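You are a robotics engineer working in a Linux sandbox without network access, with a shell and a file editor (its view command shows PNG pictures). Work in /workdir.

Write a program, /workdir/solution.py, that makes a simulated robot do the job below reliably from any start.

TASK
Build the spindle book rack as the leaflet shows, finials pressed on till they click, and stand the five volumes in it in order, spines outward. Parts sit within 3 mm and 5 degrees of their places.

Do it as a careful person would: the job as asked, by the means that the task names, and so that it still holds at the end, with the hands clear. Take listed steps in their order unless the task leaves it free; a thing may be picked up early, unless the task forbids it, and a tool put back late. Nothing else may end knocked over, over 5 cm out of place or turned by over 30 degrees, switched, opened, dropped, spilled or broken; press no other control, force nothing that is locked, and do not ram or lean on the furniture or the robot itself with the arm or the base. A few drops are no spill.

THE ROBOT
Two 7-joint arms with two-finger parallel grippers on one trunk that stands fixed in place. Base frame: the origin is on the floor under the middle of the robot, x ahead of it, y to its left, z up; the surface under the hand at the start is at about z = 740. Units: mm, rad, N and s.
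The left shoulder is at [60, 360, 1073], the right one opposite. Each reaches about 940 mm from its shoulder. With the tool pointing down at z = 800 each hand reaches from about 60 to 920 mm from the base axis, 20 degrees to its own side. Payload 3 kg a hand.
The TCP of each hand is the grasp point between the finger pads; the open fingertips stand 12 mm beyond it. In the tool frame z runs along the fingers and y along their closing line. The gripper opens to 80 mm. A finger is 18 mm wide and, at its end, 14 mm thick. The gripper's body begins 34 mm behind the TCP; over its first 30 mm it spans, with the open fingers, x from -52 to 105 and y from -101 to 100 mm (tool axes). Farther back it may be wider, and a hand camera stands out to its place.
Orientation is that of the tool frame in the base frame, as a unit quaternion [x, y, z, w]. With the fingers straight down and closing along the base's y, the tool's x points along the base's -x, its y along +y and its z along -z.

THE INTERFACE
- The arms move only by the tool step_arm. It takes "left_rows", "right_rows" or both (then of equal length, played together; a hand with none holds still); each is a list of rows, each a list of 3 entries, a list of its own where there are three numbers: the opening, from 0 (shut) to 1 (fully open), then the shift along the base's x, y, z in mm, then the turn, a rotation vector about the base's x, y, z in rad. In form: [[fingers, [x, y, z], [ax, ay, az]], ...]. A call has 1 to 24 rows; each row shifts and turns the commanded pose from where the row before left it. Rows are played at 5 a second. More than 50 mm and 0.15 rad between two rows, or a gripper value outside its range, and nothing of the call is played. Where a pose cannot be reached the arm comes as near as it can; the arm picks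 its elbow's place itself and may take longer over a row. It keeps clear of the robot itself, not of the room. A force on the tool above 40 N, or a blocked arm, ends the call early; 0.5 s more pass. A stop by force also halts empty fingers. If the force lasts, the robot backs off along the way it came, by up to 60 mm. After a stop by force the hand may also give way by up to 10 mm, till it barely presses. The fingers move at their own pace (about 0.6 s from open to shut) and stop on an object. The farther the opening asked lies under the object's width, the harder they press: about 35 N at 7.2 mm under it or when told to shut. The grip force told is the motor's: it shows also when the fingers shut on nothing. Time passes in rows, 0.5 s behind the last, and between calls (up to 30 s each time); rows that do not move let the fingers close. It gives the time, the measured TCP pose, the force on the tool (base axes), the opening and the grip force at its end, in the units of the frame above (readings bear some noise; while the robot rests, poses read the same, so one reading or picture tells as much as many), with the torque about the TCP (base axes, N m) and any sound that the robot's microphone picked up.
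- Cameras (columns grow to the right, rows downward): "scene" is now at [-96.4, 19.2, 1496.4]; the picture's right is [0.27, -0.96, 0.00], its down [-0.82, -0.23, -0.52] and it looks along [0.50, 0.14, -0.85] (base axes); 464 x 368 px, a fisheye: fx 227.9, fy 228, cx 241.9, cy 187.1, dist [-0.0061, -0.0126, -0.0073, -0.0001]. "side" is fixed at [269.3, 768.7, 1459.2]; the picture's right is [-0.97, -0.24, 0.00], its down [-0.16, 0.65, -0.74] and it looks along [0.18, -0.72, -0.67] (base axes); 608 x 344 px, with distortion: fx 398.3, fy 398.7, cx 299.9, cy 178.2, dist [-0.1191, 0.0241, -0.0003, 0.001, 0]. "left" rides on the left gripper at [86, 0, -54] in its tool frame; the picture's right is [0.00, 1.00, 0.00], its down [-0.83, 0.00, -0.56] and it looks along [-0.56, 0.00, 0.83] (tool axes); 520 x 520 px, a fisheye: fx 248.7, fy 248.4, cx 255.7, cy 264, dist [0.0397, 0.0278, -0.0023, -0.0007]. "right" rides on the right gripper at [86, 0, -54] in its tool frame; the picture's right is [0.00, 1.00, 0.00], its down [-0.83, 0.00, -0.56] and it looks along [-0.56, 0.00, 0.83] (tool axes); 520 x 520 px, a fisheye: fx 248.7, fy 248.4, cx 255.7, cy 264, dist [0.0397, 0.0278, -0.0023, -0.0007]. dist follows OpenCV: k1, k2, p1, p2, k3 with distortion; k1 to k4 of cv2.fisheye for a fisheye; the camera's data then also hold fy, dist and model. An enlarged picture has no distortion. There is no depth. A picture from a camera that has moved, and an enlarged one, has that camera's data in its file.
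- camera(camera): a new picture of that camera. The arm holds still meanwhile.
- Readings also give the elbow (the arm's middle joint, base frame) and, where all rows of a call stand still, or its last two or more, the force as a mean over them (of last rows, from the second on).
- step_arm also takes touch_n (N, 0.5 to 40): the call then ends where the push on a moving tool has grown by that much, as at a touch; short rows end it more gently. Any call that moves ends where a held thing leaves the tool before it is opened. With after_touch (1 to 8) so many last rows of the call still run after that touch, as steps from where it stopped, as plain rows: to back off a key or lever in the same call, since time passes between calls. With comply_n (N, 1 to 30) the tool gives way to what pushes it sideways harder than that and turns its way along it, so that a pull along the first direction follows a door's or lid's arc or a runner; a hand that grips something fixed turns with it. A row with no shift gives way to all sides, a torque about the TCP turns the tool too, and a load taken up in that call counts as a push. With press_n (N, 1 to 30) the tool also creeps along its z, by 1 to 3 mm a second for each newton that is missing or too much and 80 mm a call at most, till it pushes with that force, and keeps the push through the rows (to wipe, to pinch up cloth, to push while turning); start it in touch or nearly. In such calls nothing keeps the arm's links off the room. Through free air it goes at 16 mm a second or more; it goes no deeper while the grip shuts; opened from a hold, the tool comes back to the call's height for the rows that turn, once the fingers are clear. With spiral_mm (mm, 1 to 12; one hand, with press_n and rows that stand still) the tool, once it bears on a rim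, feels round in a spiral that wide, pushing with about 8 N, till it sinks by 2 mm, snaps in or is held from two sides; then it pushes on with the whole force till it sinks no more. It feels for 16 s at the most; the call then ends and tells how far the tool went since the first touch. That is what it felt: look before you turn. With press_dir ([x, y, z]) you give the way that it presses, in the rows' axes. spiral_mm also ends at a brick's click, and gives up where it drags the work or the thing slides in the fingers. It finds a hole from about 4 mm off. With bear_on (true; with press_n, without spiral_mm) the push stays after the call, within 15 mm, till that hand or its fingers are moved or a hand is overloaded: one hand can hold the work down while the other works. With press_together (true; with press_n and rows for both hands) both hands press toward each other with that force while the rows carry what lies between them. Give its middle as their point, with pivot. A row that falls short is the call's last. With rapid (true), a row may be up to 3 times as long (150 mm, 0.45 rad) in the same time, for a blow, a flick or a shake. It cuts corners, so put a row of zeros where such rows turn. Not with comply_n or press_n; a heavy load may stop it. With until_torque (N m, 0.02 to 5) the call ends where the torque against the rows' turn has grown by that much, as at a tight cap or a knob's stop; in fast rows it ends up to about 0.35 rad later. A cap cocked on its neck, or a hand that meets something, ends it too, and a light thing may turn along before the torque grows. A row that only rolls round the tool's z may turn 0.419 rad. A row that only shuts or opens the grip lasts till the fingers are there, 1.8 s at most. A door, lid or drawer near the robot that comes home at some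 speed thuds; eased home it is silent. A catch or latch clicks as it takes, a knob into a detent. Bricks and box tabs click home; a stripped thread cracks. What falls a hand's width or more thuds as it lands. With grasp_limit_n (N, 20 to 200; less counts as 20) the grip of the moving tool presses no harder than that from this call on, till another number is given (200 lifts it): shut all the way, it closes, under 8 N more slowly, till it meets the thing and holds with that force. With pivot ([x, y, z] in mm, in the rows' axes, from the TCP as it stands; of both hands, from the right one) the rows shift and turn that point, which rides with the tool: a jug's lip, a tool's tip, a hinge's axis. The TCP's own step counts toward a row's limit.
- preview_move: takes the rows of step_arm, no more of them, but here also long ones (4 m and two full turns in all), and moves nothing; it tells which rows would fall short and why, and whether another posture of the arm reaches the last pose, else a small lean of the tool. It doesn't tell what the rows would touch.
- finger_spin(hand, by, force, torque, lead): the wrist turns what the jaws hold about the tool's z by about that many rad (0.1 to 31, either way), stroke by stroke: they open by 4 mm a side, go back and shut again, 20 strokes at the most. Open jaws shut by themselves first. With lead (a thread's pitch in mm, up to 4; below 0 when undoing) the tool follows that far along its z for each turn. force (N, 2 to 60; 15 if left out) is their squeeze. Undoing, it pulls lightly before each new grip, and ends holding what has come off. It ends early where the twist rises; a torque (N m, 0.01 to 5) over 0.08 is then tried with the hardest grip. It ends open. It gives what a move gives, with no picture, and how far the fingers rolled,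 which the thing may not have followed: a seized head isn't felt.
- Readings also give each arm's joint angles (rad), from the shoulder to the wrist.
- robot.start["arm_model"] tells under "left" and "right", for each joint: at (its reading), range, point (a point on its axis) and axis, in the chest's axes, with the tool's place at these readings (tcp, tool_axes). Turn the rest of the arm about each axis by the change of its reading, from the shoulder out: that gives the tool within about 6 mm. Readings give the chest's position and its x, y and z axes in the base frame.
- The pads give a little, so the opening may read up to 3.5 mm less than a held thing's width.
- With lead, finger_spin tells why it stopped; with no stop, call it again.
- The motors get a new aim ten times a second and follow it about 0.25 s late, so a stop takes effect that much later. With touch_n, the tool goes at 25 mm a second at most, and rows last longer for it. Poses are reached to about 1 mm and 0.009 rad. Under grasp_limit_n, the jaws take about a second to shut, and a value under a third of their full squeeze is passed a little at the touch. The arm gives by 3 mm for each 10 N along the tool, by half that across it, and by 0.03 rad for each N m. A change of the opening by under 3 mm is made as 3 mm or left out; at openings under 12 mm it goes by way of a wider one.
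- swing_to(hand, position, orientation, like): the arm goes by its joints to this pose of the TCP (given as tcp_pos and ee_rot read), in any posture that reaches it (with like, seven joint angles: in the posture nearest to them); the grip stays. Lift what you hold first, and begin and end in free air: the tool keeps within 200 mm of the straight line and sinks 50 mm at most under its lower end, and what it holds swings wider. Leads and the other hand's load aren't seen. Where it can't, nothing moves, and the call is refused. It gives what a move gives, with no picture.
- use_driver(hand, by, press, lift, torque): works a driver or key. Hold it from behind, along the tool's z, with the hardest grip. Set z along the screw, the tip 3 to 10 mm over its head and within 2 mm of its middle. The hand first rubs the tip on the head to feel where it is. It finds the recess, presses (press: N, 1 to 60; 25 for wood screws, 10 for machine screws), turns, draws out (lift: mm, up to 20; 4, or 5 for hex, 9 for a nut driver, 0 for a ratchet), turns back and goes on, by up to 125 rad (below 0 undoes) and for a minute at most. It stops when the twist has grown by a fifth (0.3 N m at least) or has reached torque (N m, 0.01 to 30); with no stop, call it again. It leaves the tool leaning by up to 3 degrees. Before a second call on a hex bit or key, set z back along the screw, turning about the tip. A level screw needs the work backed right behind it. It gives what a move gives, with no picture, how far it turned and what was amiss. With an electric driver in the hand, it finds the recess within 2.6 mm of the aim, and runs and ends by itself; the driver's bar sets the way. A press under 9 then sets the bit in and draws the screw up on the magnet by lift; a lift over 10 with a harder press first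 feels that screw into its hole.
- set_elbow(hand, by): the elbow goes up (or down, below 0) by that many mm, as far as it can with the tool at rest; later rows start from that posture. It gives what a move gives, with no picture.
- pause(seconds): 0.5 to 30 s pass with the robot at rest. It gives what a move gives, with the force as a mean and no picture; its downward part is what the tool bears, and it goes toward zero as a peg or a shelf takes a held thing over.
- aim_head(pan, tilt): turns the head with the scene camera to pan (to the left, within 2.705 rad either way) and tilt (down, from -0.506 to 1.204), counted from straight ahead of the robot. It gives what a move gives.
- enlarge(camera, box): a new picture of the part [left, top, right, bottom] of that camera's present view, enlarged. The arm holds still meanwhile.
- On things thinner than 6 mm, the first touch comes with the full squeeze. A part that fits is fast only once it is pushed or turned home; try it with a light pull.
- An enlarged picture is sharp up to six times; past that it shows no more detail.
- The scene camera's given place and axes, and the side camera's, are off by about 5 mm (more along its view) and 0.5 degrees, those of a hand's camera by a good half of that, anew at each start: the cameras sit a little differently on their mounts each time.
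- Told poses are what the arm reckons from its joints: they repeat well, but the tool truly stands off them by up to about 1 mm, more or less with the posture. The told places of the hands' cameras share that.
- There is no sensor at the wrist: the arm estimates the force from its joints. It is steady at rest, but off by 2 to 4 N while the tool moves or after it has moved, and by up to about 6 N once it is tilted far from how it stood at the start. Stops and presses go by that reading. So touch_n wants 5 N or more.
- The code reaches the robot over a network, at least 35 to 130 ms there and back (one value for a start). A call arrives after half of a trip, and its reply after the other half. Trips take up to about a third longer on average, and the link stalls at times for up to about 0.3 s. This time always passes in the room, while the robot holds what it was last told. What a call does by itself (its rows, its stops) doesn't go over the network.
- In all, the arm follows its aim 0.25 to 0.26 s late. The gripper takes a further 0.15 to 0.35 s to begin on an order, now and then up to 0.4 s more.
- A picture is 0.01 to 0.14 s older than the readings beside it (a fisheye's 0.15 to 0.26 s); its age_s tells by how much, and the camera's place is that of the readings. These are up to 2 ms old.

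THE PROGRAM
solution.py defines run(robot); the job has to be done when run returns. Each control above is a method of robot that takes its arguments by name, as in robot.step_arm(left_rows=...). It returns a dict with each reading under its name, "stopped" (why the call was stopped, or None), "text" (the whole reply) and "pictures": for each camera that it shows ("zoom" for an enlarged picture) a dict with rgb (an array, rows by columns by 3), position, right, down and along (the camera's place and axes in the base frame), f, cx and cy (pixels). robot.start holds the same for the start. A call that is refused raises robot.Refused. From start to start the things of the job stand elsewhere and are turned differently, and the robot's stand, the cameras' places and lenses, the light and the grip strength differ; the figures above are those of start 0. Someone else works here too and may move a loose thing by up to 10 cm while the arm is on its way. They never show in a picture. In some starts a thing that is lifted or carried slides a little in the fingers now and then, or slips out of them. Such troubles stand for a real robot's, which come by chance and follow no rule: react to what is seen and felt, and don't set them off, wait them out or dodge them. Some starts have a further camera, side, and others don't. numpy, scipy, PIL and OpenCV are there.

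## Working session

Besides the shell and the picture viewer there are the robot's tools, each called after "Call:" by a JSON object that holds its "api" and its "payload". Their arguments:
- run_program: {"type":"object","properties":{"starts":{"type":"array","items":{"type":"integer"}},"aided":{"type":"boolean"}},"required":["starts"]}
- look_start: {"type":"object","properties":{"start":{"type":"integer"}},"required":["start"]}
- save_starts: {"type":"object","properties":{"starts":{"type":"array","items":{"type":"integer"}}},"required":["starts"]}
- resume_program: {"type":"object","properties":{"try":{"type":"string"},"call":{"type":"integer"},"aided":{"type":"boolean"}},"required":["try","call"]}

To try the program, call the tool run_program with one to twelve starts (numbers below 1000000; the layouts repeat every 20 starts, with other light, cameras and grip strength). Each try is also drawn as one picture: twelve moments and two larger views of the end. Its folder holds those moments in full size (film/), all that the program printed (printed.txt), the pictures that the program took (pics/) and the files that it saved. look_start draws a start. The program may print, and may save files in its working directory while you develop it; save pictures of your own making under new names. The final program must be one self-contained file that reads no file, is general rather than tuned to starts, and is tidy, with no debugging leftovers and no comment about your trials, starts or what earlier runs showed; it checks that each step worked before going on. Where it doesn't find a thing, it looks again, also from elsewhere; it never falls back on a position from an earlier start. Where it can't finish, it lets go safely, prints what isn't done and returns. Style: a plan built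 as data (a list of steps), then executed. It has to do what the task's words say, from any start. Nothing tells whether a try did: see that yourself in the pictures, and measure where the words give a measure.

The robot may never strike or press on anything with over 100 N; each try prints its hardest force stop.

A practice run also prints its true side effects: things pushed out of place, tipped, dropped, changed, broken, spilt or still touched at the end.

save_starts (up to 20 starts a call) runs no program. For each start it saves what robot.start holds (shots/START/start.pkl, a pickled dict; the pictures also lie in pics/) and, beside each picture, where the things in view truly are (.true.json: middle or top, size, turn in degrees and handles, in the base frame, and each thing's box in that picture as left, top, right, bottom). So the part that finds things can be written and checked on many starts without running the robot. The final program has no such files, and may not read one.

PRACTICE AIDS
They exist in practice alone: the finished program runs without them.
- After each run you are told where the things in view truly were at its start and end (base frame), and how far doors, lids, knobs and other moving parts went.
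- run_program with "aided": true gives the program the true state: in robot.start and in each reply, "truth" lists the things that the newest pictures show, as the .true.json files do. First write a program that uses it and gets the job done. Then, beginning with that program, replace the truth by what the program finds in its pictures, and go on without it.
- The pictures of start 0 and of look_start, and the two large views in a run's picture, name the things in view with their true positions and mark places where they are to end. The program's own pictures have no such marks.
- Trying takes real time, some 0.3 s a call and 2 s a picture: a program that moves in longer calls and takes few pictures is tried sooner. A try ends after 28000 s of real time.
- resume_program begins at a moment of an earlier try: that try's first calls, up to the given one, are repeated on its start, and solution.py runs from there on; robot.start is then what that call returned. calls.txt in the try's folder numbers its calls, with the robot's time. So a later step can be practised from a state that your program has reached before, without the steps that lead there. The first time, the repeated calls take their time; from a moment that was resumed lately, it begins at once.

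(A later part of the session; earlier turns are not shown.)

```bash
cd /workdir; cat dev/src/60_job* | tail -n +421; cat dev/src/70_run*
```

```text
        if seat in VOLUME_SEATS:
            found = fit(thing.kind.shape, thing.pose, [view], (1.5, 3, 1, 0.5, 1.5, 1), world.screens(thing))
        else:
            found = refit(thing.kind.shape, thing.pose, [view], (1.5, 3, 3, 3, 3, 1), [shift(z=z) for z in (0, 6, 12)],
                          world.screens(thing))
        return inverse(thing.pose) @ found.pose if found.support > GLIMPSED else None

    def place(self, seat):
        """Puts a part into this seat, and gives whether it is seen to sit right."""
        hand = next((hand for hand in self.hands if hand.load), None) or self.fetch(seat)
        clicks = hand.clicks
        lower = self.push_on if seat in FINIAL_SEATS else self.shelve if seat in VOLUME_SEATS else self.insert
        for _ in range(3):
            way = self.bring(hand, seat)
            self.aim(hand, seat, way)
            if lower(hand, way):
                break
            hand.rise(20)
        else:
            self.empty_hands()
            raise Trouble(f"the {seat.name} does not go in")
        thing = self.let_go(hand)
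        thing.seat, thing.pose = seat, self.world.rack @ seat.pose
        return seat.holds(self.inspect(hand, seat)) and (seat not in FINIAL_SEATS or hand.clicks > clicks)

    def press(self, seat):
        """Presses a part home with the shut fingers, and gives how it is then seen or felt to sit."""
        world, thing = self.world, self.world.seated(seat)
        way = way_to_press(world, self.hands, thing)
        if way.cost == np.inf:
            raise Trouble(f"there is no room to press on the {seat.name}")
        hand, tool = way.hand, inverse(world.rack) @ way.tool
        hand.set_fingers(0)
        self.travel(hand, shift(z=LOOK_RISE) @ way.tool)
        self.watch_rack(hand)
        self.move(hand, shift(z=LOOK_RISE) @ world.rack @ tool)
        self.inspect(hand, seat)
        tool = world.rack @ tool
        hand.line(shift(z=20) @ tool)
        hand.line(shift(z=-14) @ tool, 2, touch_n=32 if seat in FINIAL_SEATS else 12)
        felt = shift(z=hand.pose[2, 3] - tool[2, 3])
        hand.line(shift(z=LOOK_RISE) @ tool)
        seen = self.inspect(hand, seat)
        return felt if seen is None and seat.holds(felt) else seen

    def install(self, seat):
        """Sees to it that this seat has its part, and that the part sits right."""
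        world = self.world
        if not world.seated(seat) and self.place(seat):
            return
        thing, error = world.seated(seat), self.press(seat)
        if error is None:
            world.things.remove(thing)
            raise Trouble(f"the {seat.name} is not in its place")
        if not seat.holds(error):
            thing.seat, thing.pose = None, thing.pose @ error
            raise Trouble(f"the {seat.name} does not sit right")

    def withdraw(self):
        self.empty_hands()
        for hand in self.hands:
            self.park(hand)

    def abandon(self):
        """Puts any load back, or else down on what lies under it, and takes the hands away."""
        with contextlib.suppress(Trouble, self.robot.Refused):
            self.attempt(Job.withdraw)
        for hand in self.hands:
            with contextlib.suppress(Trouble, self.robot.Refused):
                if hand.load:
                    hand.line(shift(z=TABLE - hand.body().lowest(hand.pose)) @ hand.pose, 5, touch_n=6)
                    self.let_go(hand)


# ---------------------------------------------------------------- the plan

PLAN = [
    ("find the parts", Job.survey),
    ("make room for the hands", Job.make_room),
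    *[(f"fit {seat.name}", Job.install, seat) for seat in SEATS],
    ("take the hands away", Job.withdraw),
]


def run(robot):
    job = Job(robot)
    for done, (name, *step) in enumerate(PLAN):
        try:
            job.attempt(*step)
        except (Trouble, robot.Refused) as trouble:
            job.abandon()
            print(f"Could not {name}: {trouble}.")
            print("Not done:", ", ".join(name for name, *_ in PLAN[done:]))
            return
    print("The rack is built and the five volumes stand in it.")
```

```bash
cd /workdir; cat dev/src/30_view* dev/src/32_fit* dev/src/34_scan* dev/src/50_world* dev/src/52_survey*
```

```text
# ---------------------------------------------------------------- pictures

def camera_pose(picture):
    axes = np.array([picture["right"], picture["down"], picture["along"]]).T
    return frame(picture["position"], Rotation.from_matrix(axes).as_matrix())


def pixels(lens, local):
    """Where points, given in the camera's own frame, show in a picture with this lens."""
    x, y, z = np.moveaxis(local, -1, 0)
    if lens.get("model") == "fisheye":
        radius = np.maximum(np.hypot(x, y), 1e-9)
        theta = np.arctan2(radius, z)
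        scale = theta * np.polyval([*lens["dist"][::-1], 1], theta ** 2) / radius
    else:
        scale = 1 / np.maximum(z, 1e-3)
    return np.stack([lens["cx"] + lens["f"] * x * scale, lens["cy"] + lens.get("fy", lens["f"]) * y * scale], -1)


class View:
    """A hand's picture as brightness, redness and yellowness (all logarithmic), with its camera."""

    def __init__(self, picture, tool, mount, blinds):
        self.lens, self.tool, self.blinds = picture, tool, blinds
        self.enlarged = picture.get("model") != "fisheye"
        self.set_mount(mount)
        r, g, b = np.moveaxis(np.log(cv2.GaussianBlur(picture["rgb"].astype(np.float32), (0, 0), 0.7) + 6), -1, 0)
        self.colours = np.dstack([(r + g + b) / 3, r - g, g - b])

    def set_mount(self, mount):
        self.pose = self.tool @ mount
        self.eye = where(self.pose)

    def project(self, points):
        return pixels(self.lens, apply(inverse(self.pose), points))

    def covers(self, points, border=3):
        local = apply(inverse(self.pose), points)
        height, width = self.colours.shape[:2]
        u, v = np.moveaxis(pixels(self.lens, local), -1, 0)
        inside = (u > border) & (u < width - 1 - border) & (v > border) & (v < height - 1 - border)
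        return inside & (local[..., 2] > 0.45 * length(local))

    def shows(self, points, screens=Boxes()):
        return self.covers(points) & ~(self.blinds + screens).hide(points, self.eye)

    def colour(self, points):
        """The colours at a list or a grid of points."""
        return self.sample(self.project(points))

    def sample(self, spots):
        grid = spots.reshape(len(spots), -1, 2).astype(np.float32)
        found = cv2.remap(self.colours, grid, None, cv2.INTER_LINEAR, borderMode=cv2.BORDER_REPLICATE)
        return found.reshape(*spots.shape[:-1], 3)


def edge_steps(view, spots, normals, contrasts, reach, keep=6):
    """The strongest steps in colour across each edge: how far out they lie (pixels) and their weights."""
    half = int(np.clip(reach.max(), 6, 70))
    offsets = np.arange(-half - 2, half + 3)
    line = spots[:, None] + offsets[:, None] * normals[:, None]
    along = normals[:, None, ::-1] * (1, -1)
    colours = np.mean([view.sample(line + aside * along) for aside in (-2, 0, 2)], 0)
    steps = colours[:, :-2] - colours[:, 2:]
    size = length(steps * (1, 2, 2))
    known = contrasts.any(1)[:, None]
    score = np.where(known, np.maximum(np.einsum("nki,ni->nk", steps, contrasts), 0) + 0.25 * size, 0.6 * size)
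    before, peak, after = score[:, :-2], score[:, 1:-1], score[:, 2:]
    places = offsets[2:-2] + np.clip(0.5 * (before - after) / np.minimum(before - 2 * peak + after, -1e-6), -0.5, 0.5)
    weights = peak ** 2 / (peak ** 2 + 0.09 ** 2) * (0.6 + 0.4 * np.minimum(peak / 0.4, 1))
    weights *= (peak >= before) & (peak > after) & (np.abs(places) < reach[:, None])
    order = np.argsort(-weights, 1)[:, :keep]
    return np.take_along_axis(places, order, 1), np.take_along_axis(weights, order, 1)


def gather(staging, guess, spread):
    """For every edge that shows: how the unknowns move it, the steps found near it, and how big a mm is there."""
    sightings = staging(guess * spread)
    nudged = [staging((guess + 0.01 * e) * spread) for e in np.eye(len(spread))]
    found = []
    for k, (view, shape, pose, screens) in enumerate(sightings):
        edges = shape.outline(where(inverse(pose)))
        local = moved(edges, pose)
        points = apply(view.pose, local[:, 0])
        shown = view.covers(points) & ~screens.hide(points, view.eye)
        shown &= length(np.cross(local[:, 1], unit(local[:, 0]))) > 0.25
        if shown.sum() >= 4:
            edges, local = edges[shown], local[shown]
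            spots = pixels(view.lens, local[:, 0])
            normals = unit(pixels(view.lens, local[:, 0] + 0.1 * local[:, 1]) - spots)[:, ::-1] * (1, -1)
            outward = pixels(view.lens, local[:, 0] + 0.1 * local[:, 2]) - spots
            normals *= np.where((normals * outward).sum(1) < 0, -1, 1)[:, None]
            slopes = np.stack([((pixels(view.lens, apply(other[k][2], edges[:, 0])) - spots) * normals).sum(1) * 100
                               for other in nudged], 1)
            found.append((view, spots, normals, edges[:, 5], slopes, view.lens["f"] / length(local[:, 0])))
    return found


def adjust(staging, spread):
    """The unknowns that best lay the staged shapes' edges on the pictures, and the share of the edges that are then
    met. staging(unknowns) lists (view, shape, its pose in the camera's frame, what may hide it);
    spread tells how far each unknown is likely to lie from 0."""
    guess, support = np.zeros(len(spread)), 0.0
    for width, tries in ((1.0, 700), (0.25, 60)):
        found = gather(staging, guess, spread)
        if not found:
            break
        steps = [edge_steps(view, spots, normals, contrasts, 2.6 * width * length(slopes) + 4)
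                 for view, spots, normals, contrasts, slopes, _ in found]
        places, weights = (np.concatenate(part).astype(np.float32) for part in zip(*steps))
        contrasts, slopes, scales = (np.concatenate([f[k] for f in found]) for k in (3, 4, 5))
        fine = np.maximum(0.7, 0.3 * scales)
        trust = min(0.5, 40 * len(found) / len(places))

        def meet(changes, blur):
            misses = places - (changes @ slopes.T).astype(np.float32)[..., None]
            return misses, weights * np.exp(-0.5 * (misses / blur[:, None].astype(np.float32)) ** 2)

        def merit(changes, blur):
            met = meet(changes, blur)[1].max(-1)
            return trust * np.log(met + 0.15).sum(1) - 0.5 * ((guess + changes) ** 2).sum(1)

        changes = np.random.default_rng(0).normal(0, width, (tries, len(spread))) * (np.arange(tries) > 0)[:, None]
        rough = np.hypot(fine, 0.2 * width * length(slopes))
        changes = changes[np.argsort(-merit(changes, rough))[:8]]
        for share in (1, 1, 0.7, 0.7, 0.45, 0.45, 0.25, 0.25, 0.1, 0.1, 0, 0, 0):
            blur = fine + share * (rough - fine)
            misses, met = meet(changes, blur)
            met = trust * met / (met.sum(-1, keepdims=True) + 0.15) / blur[:, None] ** 2
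            system = np.einsum("sn,ni,nj->sij", met.sum(-1), slopes, slopes, optimize=True) + np.eye(len(spread))
            changes += np.linalg.solve(system, ((met * misses).sum(-1) @ slopes - guess - changes)[..., None])[..., 0]
        change = changes[np.argmax(merit(changes, fine))]
        guess = guess + change
        known = contrasts.any(1)
        support = float(meet(change[None], 2 * fine)[1].max(-1)[0, known].sum() / max(known.sum(), 12))
    return guess * spread, support


SEEN, GLIMPSED = 0.55, 0.4  # the support from which on a shape counts as found, and as being where it should be


@dataclass
class Match:
    """A pose for a shape, and the share of its edges that the pictures bear out."""
    pose: np.ndarray
    support: float


def best(matches):
    return max(matches, key=lambda match: match.support, default=Match(np.eye(4), 0.0))


def fit(shape, pose, views, spread, screens=Boxes()):
    """Moves a shape onto what the views show. spread holds its doubt: mm along, and degrees about, its own axes."""
    spread = np.r_[spread[:3], np.radians(spread[3:])]
    free = np.eye(6)[spread > 0]
    cameras = [(view, inverse(view.pose) @ pose, view.blinds + screens) for view in views]

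    def staging(unknowns):
        change = nudge(unknowns @ free)
        return [(view, shape, seen @ change, hiding) for view, seen, hiding in cameras]

    unknowns, support = adjust(staging, spread[spread > 0])
    return Match(pose @ nudge(unknowns @ free), support)


def refit(shape, pose, views, spread, starts, screens=Boxes()):
    """Fits a shape that is most likely still at this pose, but may have moved: about as far as one of the starts."""
    steady = fit(shape, pose, views, np.minimum(spread, (0.8, 0.8, 0.8, 0.4, 0.4, 0.4)), screens)
    shifted = max((fit(shape, pose @ start, views, spread, screens) for start in starts),
                  key=lambda match: match.support - (distance(match.pose, pose) + angle(match.pose, pose) / 2) / 200)
    return shifted if shifted.support > steady.support + 0.04 else steady


def layers(shape):
    """A shape's outline as it shows from above, sorted into level layers of one contrast each."""
    edges = [e for e in shape.outline(np.array([1.0, 1.0, 1e4])) if e[5].any() and abs(e[1, 2]) < 0.8]
    for axis, profile, contrast in shape.turned:
        if axis[2, 2] > 0.9 and profile[-1][0] - profile[0][0] > 20:
            heights, radii = np.transpose(profile)
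            for z in np.arange(heights[0] + 4, heights[-1], 12):
                edges += list(moved(patch(circle(np.interp(z, heights, radii), sides=8), z, contrast, 99), axis))
    groups = {}
    for e in edges:
        groups.setdefault((round(e[0, 2] / 6), *e[5]), []).append(e)
    return [np.array(group) for group in groups.values() if len(group) >= 0.04 * len(edges)]


def slope_field(views, points, contrast):
    """How a colour rises over a level grid of points, as complex numbers up to size 1, averaged over the views."""
    total, weights = 0, 0.1
    for view in views:
        level = (view.colour(points) @ contrast).astype(np.float32)
        slope = (cv2.Sobel(level, cv2.CV_32F, 0, 1) + 1j * cv2.Sobel(level, cv2.CV_32F, 1, 0)) / 4
        some = points[::3, ::3]
        weight = view.shows(some) * (350 / length(some - view.eye)) ** 2
        weight = cv2.resize(weight, level.shape[::-1])
        total, weights = total + weight * slope / np.hypot(np.abs(slope), 0.2), weights + weight
    return total / weights


def scan(shape, views, low, high, period=360.0, count=6, foot=TABLE, cell=3.0):
    """The likeliest upright poses of a shape between the corners low and high, best first."""
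    groups = layers(shape)
    radius = max(length(group[:, 0, :2]).max() for group in groups)
    origin = np.subtract(low[:2], radius)
    size = [cv2.getOptimalDFTSize(int((high[k] - low[k] + 2 * radius) / cell) + 1) for k in (0, 1)]
    grid = origin + cell * np.moveaxis(np.indices(size), 0, -1)
    spectra = [fft.fft2(slope_field(views, np.dstack([grid, np.full(size, foot + group[:, 0, 2].mean())]),
                                    group[0, 5]).astype(np.complex64)) for group in groups]
    yaws = np.arange(0, period, min(20, np.degrees(1.8 * cell / radius)))
    top, top_yaw = np.full(size, -1.0), np.zeros(size)
    for yaw in yaws:
        product = 0
        for group, spectrum in zip(groups, spectra):
            edges = moved(group, turn(Z, yaw))
            template = np.zeros(size, np.complex64)
            np.add.at(template, tuple(np.round(edges[:, 0, :2] / cell).astype(int).T), -unit(edges[:, 2, :2]) @ (1, 1j))
            product = product + spectrum * fft.fft2(template).conj()
        score = fft.ifft2(product).real / sum(map(len, groups))
        top_yaw[score > top] = yaw
        top = np.maximum(top, score)
    top[((grid < low[:2]) | (grid > high[:2])).any(-1)] = -1
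    found = []
    for _ in range(count):
        peak = np.unravel_index(np.argmax(top), size)
        found.append(Match(flat(*grid[peak], foot, top_yaw[peak]), float(top[peak])))
        top[length(grid - grid[peak]) < 15] = -1
    return found


# ---------------------------------------------------------------- what is known of the table

@dataclass(eq=False)
class Thing:
    """A part, where it was last seen, and its seat once it is in the rack."""
    part: str
    pose: np.ndarray
    seat: Seat = None

    @property
    def kind(self):
        return KINDS[self.part]


class World:
    def __init__(self):
        self.rack = None
        self.leaflet = None
        self.things = []
        self.holders = Shape(Boxes())
        self.places = {}  # where parts stand in each holder
        self.backdrop = Boxes()
        self.spots = np.zeros((0, 2))

    def seated(self, seat):
        return next((thing for thing in self.things if thing.seat is seat), None)

    def loose(self, part=None):
        return [thing for thing in self.things if not thing.seat and part in (None, thing.part)]

    def lying(self):
        """The loose parts that lie on the table itself."""
        return [thing for thing in self.loose() if thing.kind.shape.boxes.lowest(thing.pose) < TABLE + 3]

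    def missing(self, part):
        return sum(seat.part == part for seat in SEATS) - sum(thing.part == part for thing in self.things)

    def move_rack(self, pose):
        self.rack = pose
        for thing in self.things:
            if thing.seat:
                thing.pose = pose @ thing.seat.pose

    def rack_shape(self, seats=SEATS):
        return Shape.joined([BASE] + [thing.kind.shape.at(thing.seat.pose) for thing in self.things if thing.seat in seats])

    def solids(self, which, but, rack):
        """The boxes or the cores of all that stands on the table, but for some things or the base."""
        solids = [getattr(thing.kind.shape, which).at(thing.pose) for thing in self.things
                  if thing not in but and (rack or not thing.seat)]
        if rack and self.rack is not None and BASE not in but:
            solids.append(getattr(BASE, which).at(self.rack))
        return sum(solids, getattr(self.holders, which))

    def obstacles(self, *but, rack=True):
        return self.solids("boxes", but, rack) + self.backdrop

    def screens(self, *but, rack=True):
        return self.solids("cores", but, rack)

    def bears(self, boxes, poses):
        """For each pose, whether these boxes would lie well on the table top."""
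        corners = (poses[:, :2, :3] @ boxes.corners()[::2].T + poses[:, :2, 3:]).swapaxes(1, 2)
        return KDTree(self.spots).query(corners)[0].max(-1) < 36

    def before(self, seat, rack, spare=None):
        """The world as it will be when this seat's turn comes, with the rack at that pose and one thing spared."""
        world = copy.copy(self)
        world.things = [thing if thing is spare else copy.copy(thing) for thing in self.things]
        for earlier in SEATS[:SEATS.index(seat)]:
            free = [thing for thing in world.loose(earlier.part) if thing is not spare]
            if free and not world.seated(earlier):
                free[0].seat = earlier
        world.move_rack(rack)
        return world


# ---------------------------------------------------------------- finding things

HALF_TURNS = (np.eye(4), shift(0, -16) @ turn(Z, 180), turn(Z, 180))  # the base looks much alike after these
WHOLE_TABLE = np.array([(200, -700), (950, 620)])


def around(pose, reach):
    return where(pose)[:2] + np.array([[-reach], [reach]])


def find_rack(world, views, region, doubt=1.0):
    """The rack, as far as it is built, in that region; doubt is how far the cameras' places may be off."""
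    shape = world.rack_shape()
    spread = (3 * doubt, 3 * doubt, doubt, 0, 0, 1.5)
    poses = [match.pose @ turned for match in scan(shape, views, *region, count=3) for turned in HALF_TURNS]
    poses += [] if world.rack is None else [world.rack]
    found = best(fit(shape, pose, views, spread, world.screens(rack=False)) for pose in poses)
    return Match(flat(*where(found.pose)[:2], TABLE, heading(found.pose)), found.support)


def calibrate_camera(hand, rack, base_views, finger_views):
    """Finds where the hand's camera truly sits, from how it shows the finger pads and the level base."""
    mount = hand.mount

    def pads(error):
        return [(view, PADS[side], inverse(error @ mount) @ shift(y=side * gap / 2), Boxes())
                for view, gap in finger_views for side in (-1, 1)]

    offset = shift(*adjust(lambda unknowns: pads(shift(*unknowns)), np.full(3, 3.5))[0])
    poses = []
    for view in base_views:
        view.set_mount(offset @ mount)
        found = best(fit(BASE, rack @ turned, [view], (5, 5, 1.5, 0, 0, 1.5)) for turned in HALF_TURNS)
        poses.append(flat(*where(found.pose)[:2], TABLE, heading(found.pose)))

    def staging(unknowns):
        error = nudge(unknowns[:6]) @ offset
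        return pads(error) + [(view, BASE, inverse(view.tool @ error @ mount) @ pose @ flat(*own), view.blinds)
                              for view, pose, own in zip(base_views, poses, unknowns[6:].reshape(-1, 4))]

    unknowns, support = adjust(staging, np.r_[[0.7] * 3, [0.006] * 3, [1.5, 1.5, 0.5, 0.4] * len(base_views)])
    hand.mount = nudge(unknowns[:6]) @ offset @ mount
    return Match(poses[-1] @ flat(*unknowns[-4:] * (1, 1, 0, 1)), support)


def find_backdrop(world, views):
    """The leaflet behind the rack and the wall behind the leaflet."""
    x, y, _ = where(world.rack)
    leaflet = best(fit(LEAFLET, shift(x + dx, y + dy, TABLE), views[:2], (12, 12, 0, 0, 0, 1), world.screens())
                   for dx in range(70, 260, 30) for dy in range(-120, 121, 30))
    leaflet = fit(LEAFLET, leaflet.pose, views, (4, 4, 0.5, 0, 0, 1), world.screens())
    if leaflet.support < SEEN:
        raise Trouble("the leaflet is not to be seen")
    wall = fit(WALL, leaflet.pose, views, (1.5, 0, 0, 0, 0, 0), world.screens())
    world.leaflet, world.backdrop = leaflet.pose, LEAFLET.boxes.at(leaflet.pose) + WALL.boxes.at(wall.pose)


def find_holder(world, views, name):
    """Adds a holder to the world, and gives the poses of the parts in it."""
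    holder, part, places = HOLDERS[name]
    shape = sum((part.at(place) for place in places), holder)
    found = best(fit(shape, match.pose, views, (3, 3, 0, 0, 0, 2), world.screens())
                 for match in scan(shape, views, *WHOLE_TABLE, 360 if name == "volume" else 180, 3))
    if found.support < 0.4:
        raise Trouble(f"the {name}s are not to be seen")
    world.holders += holder.at(found.pose)
    world.places[name] = [found.pose @ place for place in places]
    return world.places[name]


def tint(views, points, screens):
    """The redness and yellowness at each of the points, by the views that show it; not a number if none does."""
    shown = np.array([view.shows(points, screens) for view in views])[..., None]
    total = (shown * [view.colour(points)[:, 1:] for view in views]).sum(0)
    return total / np.where(shown.any(0), shown.sum(0), np.nan)


def name_volumes(world, views, poses, table):
    """Tells the volumes at these poses apart by the colours of their covers."""
    screens = sum((BOOK.cores.at(pose) for pose in poses), world.screens())
    cover = np.array([(x, y, z) for x in (-12, 12) for y in range(-40, 41, 20) for z in range(90, 136, 15)]
                     + [(x, -50, z) for x in (-8, 8) for z in range(90, 136, 15)])
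    hues = unit(np.array([np.nanmedian(tint(views, apply(pose, cover), screens), 0) for pose in poses]) - table + (0.07, 0.15))
    likeness = hues @ np.array(list(COVERS.values()))[:, 1:].T
    order = max(itertools.permutations(COVERS), key=lambda order: sum(
        likeness[k, list(COVERS).index(colour)] for k, colour in enumerate(order)))
    return [Thing(colour + " volume", pose) for colour, pose in zip(order, poses)]


def seam(pose, views, screens):
    """How plainly the fine line shows that parts the lap of a short rail at this pose from its body."""
    points = apply(pose, [[(x, y, 14) for y in range(-6, 7)] for x in np.arange(43.5, 50.6, 0.25)])
    profiles = [view.colour(points)[..., 0].mean(1) for view in views if view.shows(points[::7, ::4], screens).all()]
    return sum(max(0.0, (np.minimum(p[:-16], p[16:]) - p[8:-8]).max()) for p in profiles) / max(len(profiles), 1)


def match_resting(shape, pose, views, screens):
    """The best fit of a shape that rests about there. A finial may point any way, a short rail either way."""
    middle = shift(*shape.boxes.at(pose).middle())
    rest = inverse(middle) @ pose
    yaws = range(0, 360, 30 if shape is FINIAL else 180 if shape is SHORT_RAIL else 360)
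    spread = (3, 3, 0, 0, 0, 10) if shape is FINIAL else (3, 3, 0.5 * views[0].enlarged, 0, 0, 2)
    found = max((fit(shape.at(rest), middle @ turn(Z, yaw), views, spread, screens) for yaw in yaws), key=lambda match:
                match.support + (3 * seam(match.pose @ rest, views, screens) if shape is SHORT_RAIL else 0))
    return Match(found.pose @ rest, found.support)


def match_finial(pose, views, screens):
    """The best fit of a finial that lies within a finger's width of there."""
    region = around(shift(*FINIAL.boxes.at(pose).middle()), 14)
    poses = [match.pose @ ON_ITS_SIDE for match in scan(FINIAL.at(ON_ITS_SIDE), views, *region, count=2, cell=1.5)]
    return best(match_resting(FINIAL, start, views, screens) for start in [pose, *poses])


def find_loose(world, views, part, region, count):
    """Adds up to count more parts of this kind, lying free in the region, to the world."""
    kind = KINDS[part]
    found = []
    for match in scan(kind.shape.at(kind.rest), views, *region, 360 if kind.shape is FINIAL else 180, count + 5):
        if match.support > 0.25 and kind.shape.boxes.gaps(match.pose @ kind.rest, world.obstacles())[0] > -6:
            close = match_resting(kind.shape, match.pose @ kind.rest, views, world.screens())
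            found.append(Match(close.pose, (2 * close.support + match.support) / 3))
    added = []
    for match in sorted(found, key=lambda match: -match.support):
        if match.support > SEEN and len(added) < count and kind.shape.boxes.gaps(match.pose, world.obstacles())[0] > -4:
            added.append(Thing(part, match.pose))
            world.things.append(added[-1])
    return added


def find_missing(world, views):
    """Looks for the parts that are not accounted for: in the holders, in the next empty seat and on the table."""
    due = next((seat for seat in SEATS if not world.seated(seat)), None)
    for part, kind in KINDS.items():
        places = [(place, None) for place in world.places.get(part.split()[-1], ())]
        places += [(world.rack @ due.pose, due)] if due and due.part == part else []
        for place, seat in places:
            if world.missing(part) and all(distance(thing.pose, place) > 10 for thing in world.things):
                found = (fit(kind.shape, place, views, (1, 1, 2, 0, 0, 1), world.screens()) if seat else
                         match_resting(kind.shape, place, views, world.screens()))
                if found.support > SEEN:
                    world.things.append(Thing(part, found.pose, seat))
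        if world.missing(part) and kind.rest is not None:
            find_loose(world, views, part, WHOLE_TABLE, world.missing(part))


def table_tint(world, views):
    """The table's own redness and yellowness, as it shows before the rack."""
    points = where(world.rack) + [(x, y, 0) for x in range(-220, -90, 12) for y in range(-300, 100, 12)]
    return np.nanmedian(tint(views, points, world.screens()), 0)


def find_spots(world, views, table):
    """A grid of places where the table top goes on for a good way all round."""
    grid = np.moveaxis(np.mgrid[200:950:15, -700:400:15], 0, -1).astype(float)
    points = np.c_[grid.reshape(-1, 2), np.full(grid[..., 0].size, TABLE)]
    wooden = tint(views, points, world.screens())[:, 1] > table[1] - 0.07
    top = (wooden | (world.obstacles().distances(points).min(1) < 20)).reshape(grid.shape[:2]).astype(np.uint8)
    top = cv2.erode(cv2.morphologyEx(top, cv2.MORPH_CLOSE, np.ones((3, 3))), np.ones((7, 7)), borderValue=0)
    world.spots = grid[::2, ::2][top[::2, ::2] > 0]
```

```bash
cd /workdir; cat dev/src/45_hand* dev/src/55_plan*
```

```text
class Trouble(Exception):
    """A step did not go as planned."""


class Hand:
    """One arm with its gripper and camera."""

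    def __init__(self, robot, name):
        self.robot, self.name = robot, name
        self.kinematics = Kinematics(robot.start["arm_model"][name], np.array(robot.start["chest position"]))
        self.side = self.kinematics.side
        self.home = pointing((160, 720 * self.side, 1020), 75 * self.side)
        self.other_arm = Boxes.spanning((-115, 480, -104, 104, 1000, 1550), (-80, 80, -80, 80, 700, 1000)).at(
            flat(60, -360 * self.side, 0, -60 * self.side))  # when it is parked
        self.read(robot.start)
        self.opening = min(self.gap, 80.0)
        self.lens = robot.start["pictures"][name]
        self.mount = inverse(self.pose) @ camera_pose(self.lens)  # the camera's pose in the tool's frame
        self.clicks = 0  # how many it has heard
        self.setbacks = []  # tool poses at which it came to grief, each with how much to shun it
        self.load = None  # the thing in the jaws
        self.held = None  # its pose in the tool's frame
        self.width = 0.0  # of what the jaws were last shut on
        self.source = None  # the way back to where it was taken

    def read(self, reply):
        self.reply = reply
        self.pose = frame(reply[self.name + "_tcp_pos"], Rotation.from_quat(reply[self.name + "_ee_rot"]).as_matrix())
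        self.gap = reply[self.name + "_finger_gap"]
        self.force = np.array(reply[self.name + "_contact_force"])
        self.angles = np.array(reply[self.name + "_joint angles"])

    def rows(self, poses):
        """The rows that lead through these poses, counted from where the tool truly is."""
        return {self.name + "_rows": [
            [self.opening / 80, (where(b) - where(a)).tolist(), rotvec(b[:3, :3] @ a[:3, :3].T).tolist()]
            for a, b in zip([self.pose, *poses], poses)]}

    def reaches(self, poses):
        """Whether the robot itself expects to get through these poses."""
        some = poses[::-(len(poses) // 24 + 1)][::-1]
        return "fall short" not in self.robot.preview_move(**self.rows(some))["text"]

    def play(self, poses, **options):
        """Goes through the poses, one a row. Gives the reason for a stop, if there was one."""
        for first in range(0, len(poses), 24):
            some = poses[first:first + 24]
            self.read(self.robot.step_arm(**self.rows(some), **options))
            self.clicks += any(sound in str(self.reply.get("heard")) for sound in ("snap", "click"))
            if self.reply["stopped"]:
                return self.reply["stopped"]
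            if "out of reach" in self.reply["text"] and distance(self.pose, some[-1]) + angle(self.pose, some[-1]) > 4:
                self.give_up(poses[-1], f"the {self.name} arm does not reach that far")
        return None

    def give_up(self, pose, reason, cost=np.inf):
        self.setbacks.append((pose, cost))
        raise Trouble(reason)

    def line(self, goal, step=25.0, **options):
        return self.play(self.kinematics.between(self.pose, goal, step) + [goal], **options)

    def rise(self, by, step=15.0):
        return self.line(shift(z=by) @ self.pose, step)

    def set_fingers(self, opening, **options):
        self.opening = float(np.clip(opening, 0, 80))
        self.play([self.pose], **options)

    def posture(self):
        """The joint angles that the planning counts on for the present pose."""
        return self.kinematics.solve(self.pose)[0][0]

    def strays(self):
        return abs(self.angles - self.posture())[2] > 0.5

    def lift_elbow(self):
        self.read(self.robot.set_elbow(hand=self.name, by=400))

    def swing_back(self):
        """Takes the posture that is counted on; meanwhile the tool leaves its place a little."""
        with contextlib.suppress(self.robot.Refused):
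            self.read(self.robot.swing_to(hand=self.name, position=where(self.pose).tolist(), like=self.posture().tolist(),
                                          orientation=self.reply[self.name + "_ee_rot"]))

    def body(self):
        """The room that the hand takes, with its load, in the tool's frame."""
        body = PALM + fingers(max(self.gap, self.opening))
        return body + self.load.kind.shape.boxes.at(self.held) if self.load else body

    def upright_at(self, position):
        """A pose at or near this position that points down as steeply as the arm's reach allows."""
        poses = np.array([pointing(position + ahead * X, 0, tilt)
                          for ahead in (0, 40, -40, 80, -80, 160, -160) for tilt in (0, -10, -20, -30)])
        return poses[np.argmax(self.kinematics.solve(poses)[1] > 0.15)]

    def look(self, points=None):
        """A new view, enlarged to these points if there are any. It also shows how the load sits."""
        self.read(self.robot.pause(seconds=0.5))  # pictures lag, so the arm must have come to rest
        if points is None:
            picture = self.robot.camera(camera=self.name)["pictures"][self.name]
        else:
            spots = pixels(self.lens, apply(inverse(self.pose @ self.mount), points))
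            size = self.lens["rgb"].shape[1::-1]
            middle, half = (spots.max(0) + spots.min(0)) / 2, np.maximum(np.ptp(spots, axis=0) / 2, 40)
            low = np.clip(middle - half, 0, np.subtract(size, 80))
            box = [*low, *np.clip(middle + half, low + 80, size)]
            picture = self.robot.enlarge(camera=self.name, box=[float(v) for v in box])["pictures"]["zoom"]
        view = View(picture, self.pose, self.mount, (PALM[:1].grown(-1) + fingers(self.gap).grown(0.5)).at(self.pose))
        if self.load:
            self.measure_load(view)
            view.blinds += self.load.kind.shape.boxes.grown(1).at(self.load.pose)
        return view

    def load_pose(self):
        return self.pose @ self.held

    def grips(self):
        return -3.5 < self.gap - self.width < 2

    def measure_load(self, view):
        """Finds how the load sits in the jaws: it may have slid along them and turned about their closing line."""
        shape = self.load.kind.shape
        if shape is FINIAL:
            pivot, spread = self.held @ BALL, (3, 0.7, 2, 2.5, 6, 0)
            starts = [turn(Y, swing) for swing in (0, -15, 15)]
        else:
            pivot, spread = np.eye(4), (1.5, 0.3, 2.5, 0.3, 2, 0.3)
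            starts = [shift(*-slide * self.pose[2, :3] * (1, 0, 1)) for slide in (0, 6, 12, 18)]
        before = self.pose @ pivot
        found = refit(shape.at(inverse(pivot) @ self.held), before, [view], spread, starts)
        change = inverse(before) @ found.pose
        if shape is FINIAL:  # only its size tells how far it is from the camera, and not well
            change[0, 3] *= abs(change[0, 3] - 1) > 3
        if found.support > GLIMPSED and (view.enlarged or shape is not FINIAL):
            self.held = pivot @ change @ inverse(pivot) @ self.held
        self.load.pose = self.load_pose()


# ---------------------------------------------------------------- planning

TAKE_PLAY, LEAVE_PLAY = 9.0, 6.0  # how much wider than the part the jaws stand to take it and to leave it
LOOK_RISE = 40.0
HOOK_PLAY = 3.0
CLEAR_HEIGHTS = (TABLE + 155, TABLE + 200)  # over the rack, and over the books in it


@dataclass
class Way:
    """One way to take a part or to leave it, with the tool's pose for that."""
    cost: float
    hand: Hand = None
    grip: Grip = None
    tool: np.ndarray = None
    target: np.ndarray = None
    release: float = 0.0


NO_WAY = Way(np.inf)


def cheapest(ways):
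    return min(ways, key=lambda way: way.cost, default=NO_WAY)


def rate(hand, tools, opening, obstacles):
    """How awkward each of these tool poses is when it is reached from straight above; infinite if it cannot be."""
    shape, tools = tools.shape[:-2], tools.reshape(-1, 4, 4)
    body, obstacles = PALM + fingers(opening), obstacles + hand.other_arm
    costs = np.where(body.lowest(tools) > TABLE - 1, 0.0, np.inf)
    for pose, cost in hand.setbacks:
        turned = np.degrees(length(tools[:, :3, :3] - pose[:3, :3]).max(1))
        apart = np.maximum(turned, length(tools[:, :2, 3] - pose[:2, 3]))
        costs += np.where(apart < 10, cost, np.where(apart < 35, min(cost, 6) / 2, 0))
    for lift in (0, 15, 30, 45, 65, 90):
        open_ = np.isfinite(costs)
        gaps = body.gaps(shift(z=lift) @ tools[open_], obstacles, 12.0)
        costs[open_] = np.maximum(costs[open_], np.where(gaps > 2, (12 - gaps) ** 2 / 20, np.inf))
    for lift in (0, 140):
        open_ = np.isfinite(costs)
        if open_.any():
            angles, spare = hand.kinematics.solve(shift(z=lift) @ tools[open_])
            gaps = hand.kinematics.link_gaps(angles, obstacles)
            strain = (20 * np.maximum(0.55 - spare, 0) ** 2 + 0.1 * (angles[:, 4] ** 2 + angles[:, 6] ** 2)
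                      + np.maximum(35 - gaps, 0) / 20)
            costs[open_] += np.where((spare > 0.1) & (gaps > 8), strain, np.inf)
    return (costs + length(tools[:, :2, 3] - hand.kinematics.shoulder[:2]) / 400).reshape(shape)


def rate_grips(hand, grips, places, play, obstacles):
    """The tool's pose for each grip on a part at each of the places, and how awkward it is."""
    tools = np.array([places @ grip.pose for grip in grips])
    costs, widths = np.zeros(tools.shape[:-2]), np.array([grip.width for grip in grips])
    for width in set(widths):
        costs[widths == width] = rate(hand, tools[widths == width], min(width + play, 80), obstacles)
    return tools, costs


def ways_to_take(world, hand, thing, poses=None, grips=None):
    """For each grip, the best way to take the thing where it is; or, for each of other poses, those ways."""
    kind, grips = thing.kind, grips or thing.kind.grips
    places = np.array([thing.pose] if poses is None else poses)
    turns = kind.turns() if places[0, 2, 2] > 0.7 else np.eye(4)[None]
    tools, costs = rate_grips(hand, grips, places[:, None] @ turns, TAKE_PLAY, world.obstacles(thing))
    ways = [[Way(cost.min() + grip.cost, hand, grip, tool[cost.argmin()], place)
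             for grip, cost, tool in zip(grips, costs[:, k], tools[:, k])] for k, place in enumerate(places)]
    return ways[0] if poses is None else ways


def ways_to_seat(world, hand, seat, thing=None, grips=None):
    """For each grip, the best way to let a part down into its seat."""
    kind, grips = KINDS[seat.part], grips or KINDS[seat.part].grips
    targets = world.rack @ seat.pose @ kind.turns()
    lifts = np.array([shift(z=release) for release in kind.releases])
    yielding = map(world.seated, VOLUME_SEATS if seat in VOLUME_SEATS else ())
    tools, costs = rate_grips(hand, grips, lifts[:, None] @ targets, LEAVE_PLAY, world.obstacles(thing, *yielding))
    costs += 0.15 * np.array(kind.releases)[:, None]
    best = [np.unravel_index(cost.argmin(), cost.shape) for cost in costs]
    return [Way(cost[i, j], hand, grip, tool[i, j], targets[j], kind.releases[i])
            for grip, cost, tool, (i, j) in zip(grips, costs, tools, best)]


def fingertips(tilt):
    """The tool's pose with the lowest edge of its fingertips level with the origin."""
    return pointing((0, 0, 9 * abs(np.sin(np.radians(tilt)))), 0, tilt) @ shift(z=-12)


def way_to_touch(hands, tools, opening, obstacles, motion=np.eye(4)):
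    """The best of these tool poses, for a hand that is then to follow the motion."""
    tools = np.array(tools)
    leans = np.degrees(np.arccos(np.clip(-tools[:, 2, 2], -1, 1)))
    ways = []
    for hand in hands:
        costs = rate(hand, np.array([tools, motion @ tools]), opening, obstacles).max(0) + leans / 5
        ways.append(Way(costs.min(), hand, Grip(np.eye(4), opening), tools[costs.argmin()]))
    return cheapest(ways)


def way_to_press(world, hands, thing):
    """The best way to set the shut fingers on the top of a thing."""
    boxes = thing.kind.shape.boxes.at(thing.pose)
    top = [*boxes.middle()[:2], boxes.corners()[:, 2].max()]
    tools = [flat(*top, yaw) @ fingertips(tilt) for yaw in range(0, 360, 15) for tilt in (0, -10, -20, -30)]
    return way_to_touch(hands, tools, 0, world.obstacles(thing))


def hooks(edge, depth, play):
    """Tool poses with the fingers that deep behind an edge, whose x points away from the thing, and leaning over it."""
    return [edge @ flat(play + depth * np.tan(lean) + 9 * np.cos(lean), 0, -depth, yaw) @ fingertips(sign * np.degrees(lean))
            for yaw, sign in ((0, -1), (180, 1)) for lean in np.radians(range(0, 51, 5))]


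def top_edges(thing):
    """A frame on each upper edge of the box round a thing, with x outward, and the edge's length."""
    axis = min(thing.pose[:3, :3].T, key=lambda axis: abs(axis[2]))
    for yaw in range(0, 360, 90):
        facing = turn(Z, np.degrees(np.arctan2(axis[1], axis[0])) + yaw)
        x, y, z = thing.kind.shape.boxes.at(inverse(facing) @ thing.pose).corners().T
        yield facing @ shift(x.max(), (y.max() + y.min()) / 2, z.max()), np.ptp(y)


def take_costs(world, hands, thing, poses):
    """How awkward it is to take the thing at each of these poses, by any grip."""
    grips = [*thing.kind.grips, *thing.kind.other_grips]
    return np.min([[cheapest(ways).cost for ways in ways_to_take(world, hand, thing, poses, grips)] for hand in hands], 0)


def can_take(world, hands, thing):
    return take_costs(world, hands, thing, [thing.pose])[0] < np.inf


def way_to_push(world, hands, thing):
    """How to push a thing over the table to where it can be taken."""
    boxes, obstacles = thing.kind.shape.boxes, world.obstacles(thing)
    tight = min(4.0, boxes.gaps(thing.pose, obstacles)[0] - 1)
    ways = []
    for edge, span in top_edges(thing) if thing in world.lying() else ():
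        goals = np.array([shift(*-far * edge[:3, 0]) @ thing.pose for far in range(10, 170, 10)])
        goals = goals[np.minimum.accumulate(boxes.gaps(goals, obstacles)) > tight]
        good = world.bears(boxes, goals) & (take_costs(world, hands, thing, goals) < 12) if len(goals) else []
        goal = next((goal for goal, before, there in zip(goals[1:], good, good[1:]) if before and there), None)
        for depth, play in ((10, 3), (6, 1.5), (3, 0)) if goal is not None else ():
            way = way_to_touch(hands, hooks(edge, depth, play), float(np.clip(span - 40, 0, 80)), obstacles,
                               goal @ inverse(thing.pose))
            way.cost, way.target = way.cost + distance(goal, thing.pose) / 20 + 30 / depth, goal
            ways.append(way)
    return cheapest(ways)


def far_side(rack):
    """The rack's frame, turned such that its y points away from the robot."""
    return rack if rack[0, 1] > 0 else rack @ turn(Z, 180)


def way_to_draw(world, hands, goal):
    """The best way to set the open fingers behind the base, to draw it to goal."""
    tools = hooks(far_side(world.rack) @ flat(0, 72.6, 34, 90), 13, HOOK_PLAY)
    return way_to_touch(hands, tools, 80, world.obstacles(BASE), goal @ inverse(world.rack))


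def direct_way(world, hands, thing, seat):
    """The best way to take the thing such that the same grip also seats it."""
    ways = []
    for hand in hands:
        takes = [way for way in ways_to_take(world, hand, thing) if way.cost < np.inf]
        if takes:
            for take, leave in zip(takes, ways_to_seat(world, hand, seat, thing, [way.grip for way in takes])):
                take.cost += leave.cost
                ways.append(take)
    return cheapest(ways)


def detour(world, later, hands, thing, seat):
    """How to take the thing now and where to leave it, so that in the later world it can be taken and seated."""
    kind = thing.kind
    takes, seatings = [], []
    for hand in hands:
        ways = ways_to_take(world, hand, thing, grips=[*kind.grips, *kind.other_grips])
        takes += sorted(ways, key=lambda way: way.cost)[:2]
        seatings += sorted(ways_to_seat(later, hand, seat, thing), key=lambda way: way.cost)[:2]
    takes, seatings = ([way for way in ways if way.cost < np.inf] for ways in (takes, seatings))
    if not (takes and seatings) or kind.rest is None:
        return NO_WAY, NO_WAY
    yaws = np.arange(0, max(kind.period, 180) if kind.rest[2, 2] > 0.7 else 360, 15 if kind.shape is LONG_RAIL else 30)
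    spots = world.spots[np.argsort(length(world.spots - where(later.rack)[:2] + (220, 0)))]
    poses = np.array([flat(*spot, TABLE, yaw) @ kind.rest for spot in spots for yaw in yaws])
    poses = poses[world.bears(kind.shape.boxes, poses)]
    gaps = kind.shape.boxes.gaps(poses, world.obstacles(thing) + later.obstacles(thing))
    poses = np.concatenate([poses[gaps > 38], poses[(gaps > 12) & (gaps <= 38)]])
    for first in range(0, len(poses), 120):
        some = poses[first:first + 120]
        onward = np.min([[ways[0].cost + way.cost for ways in ways_to_take(later, way.hand, thing, some, [way.grip])]
                         for way in seatings], 0)
        pairs = [(take.cost + leave.cost + cost, take, leave) for take in takes
                 for (leave,), cost in zip(ways_to_take(world, take.hand, thing, some, [take.grip]), onward)]
        cost, take, leave = min(pairs, key=lambda pair: pair[0])
        if cost < np.inf:
            return take, leave
    return NO_WAY, NO_WAY


def rack_path(start, goal):
    """Poses of the rack as it slides from start to goal."""
    count = int(distance(start, goal) / 5 + angle(start, goal)) + 1
    return np.array([flat(*(where(start) + share * (where(goal) - where(start))),
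                          heading(start) + share * wrap(heading(goal) - heading(start)))
                     for share in np.arange(1, count + 1) / count])


def first_seat(world, thing):
    return next(seat for seat in SEATS if seat.part == thing.part and not world.seated(seat))


def roomy_pose(world, hands):
    """A pose of the rack, near the present one, at which the hands have room at every empty seat and loose part."""
    fixed = world.holders.boxes + world.backdrop
    tight = min(5.0, BASE.boxes.gaps(world.rack, fixed)[0] - 1)
    empty = sorted((seat for seat in SEATS if not world.seated(seat)), key=lambda seat: seat.part != "long rail")
    due = min(empty, key=SEATS.index)

    def gettable(thing, pose):
        now = world.before(due, pose, thing)
        return (can_take(now, hands, thing) or can_take(world.before(first_seat(world, thing), pose, thing), hands, thing)
                or way_to_push(now, hands, thing).cost < np.inf)

    def roomy(seat, pose, limit):
        limit += 4 * (seat.part != "long rail")
        return any(cheapest(ways_to_seat(world.before(seat, pose), hand, seat)).cost < limit for hand in hands)

    far = far_side(world.rack)
    moves = {(ahead * drift, -ahead, 0, np.clip(-wrap(heading(far), 90), -1, 1) * ahead * twist)
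             for ahead in range(0, 190, 10) for drift in (0, -0.2, 0.2) for twist in (0, 0.1)}
    poses = [far @ flat(*move) @ inverse(far) @ world.rack for move in sorted(moves, key=lambda move: np.abs(move) @ (4, 1, 0, 4))]
    poses = [pose for pose in poses if BASE.boxes.gaps(rack_path(world.rack, pose), fixed).min() >= tight]
    trapped = [thing for thing in world.lying() if not gettable(thing, world.rack) and gettable(thing, shift(z=-1000))]
    for freed, limit in itertools.product((trapped, []), (6.0, np.inf)):
        for pose in poses:
            if all(gettable(thing, pose) for thing in freed) and all(roomy(seat, pose, limit) for seat in empty):
                return pose
    raise Trouble("there is no room for the hands at the rack")


def routes(hand, goal, obstacles, front):
    """Ways from where the hand is to goal, as legs of poses: up, across and down, turning well short of x = front."""
    between, body = hand.kinematics.between, hand.body()

    def raised(pose, height):
        return shift(z=max(0.0, height - body.lowest(pose))) @ pose

    def drawn_back(pose, back):
        return shift(min(0.0, front - back - pose[0, 3])) @ pose

    def free(legs, margins):
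        poses = np.array([pose for leg in legs for pose in leg])
        if any((body.gaps(np.array(leg), obstacles) < margin).any() for leg, margin in zip(legs, margins)):
            return False
        angles, spare = hand.kinematics.solve(poses)
        return spare.min() > 0.02 and hand.kinematics.link_gaps(angles, obstacles).min() > 0

    start = hand.pose
    tight = min(10.0, body.gaps(np.array([start, goal]), obstacles).min() - 1)
    legs = [between(start, goal, 15)]
    if distance(start, goal) < 70 and angle(start, goal) < 25 and free(legs, [tight]):
        yield legs
    for margin, back, height in itertools.product((20, 6), (-1000, 130, 200, 270), CLEAR_HEIGHTS):
        over = [raised(start, height), raised(goal, height)]
        stops = [over[0], drawn_back(over[0], back), drawn_back(over[1], back), over[1]]
        across = [raised(pose, height) for a, b in zip(stops, stops[1:]) for pose in between(a, b, 35)]
        legs = [between(start, over[0], 25), across, between(over[1], goal, 20)]
        if free(legs, [min(tight, 0), min(margin, body.gaps(np.array(over), obstacles).min() - 1), min(tight, 0)]):
            yield legs
```

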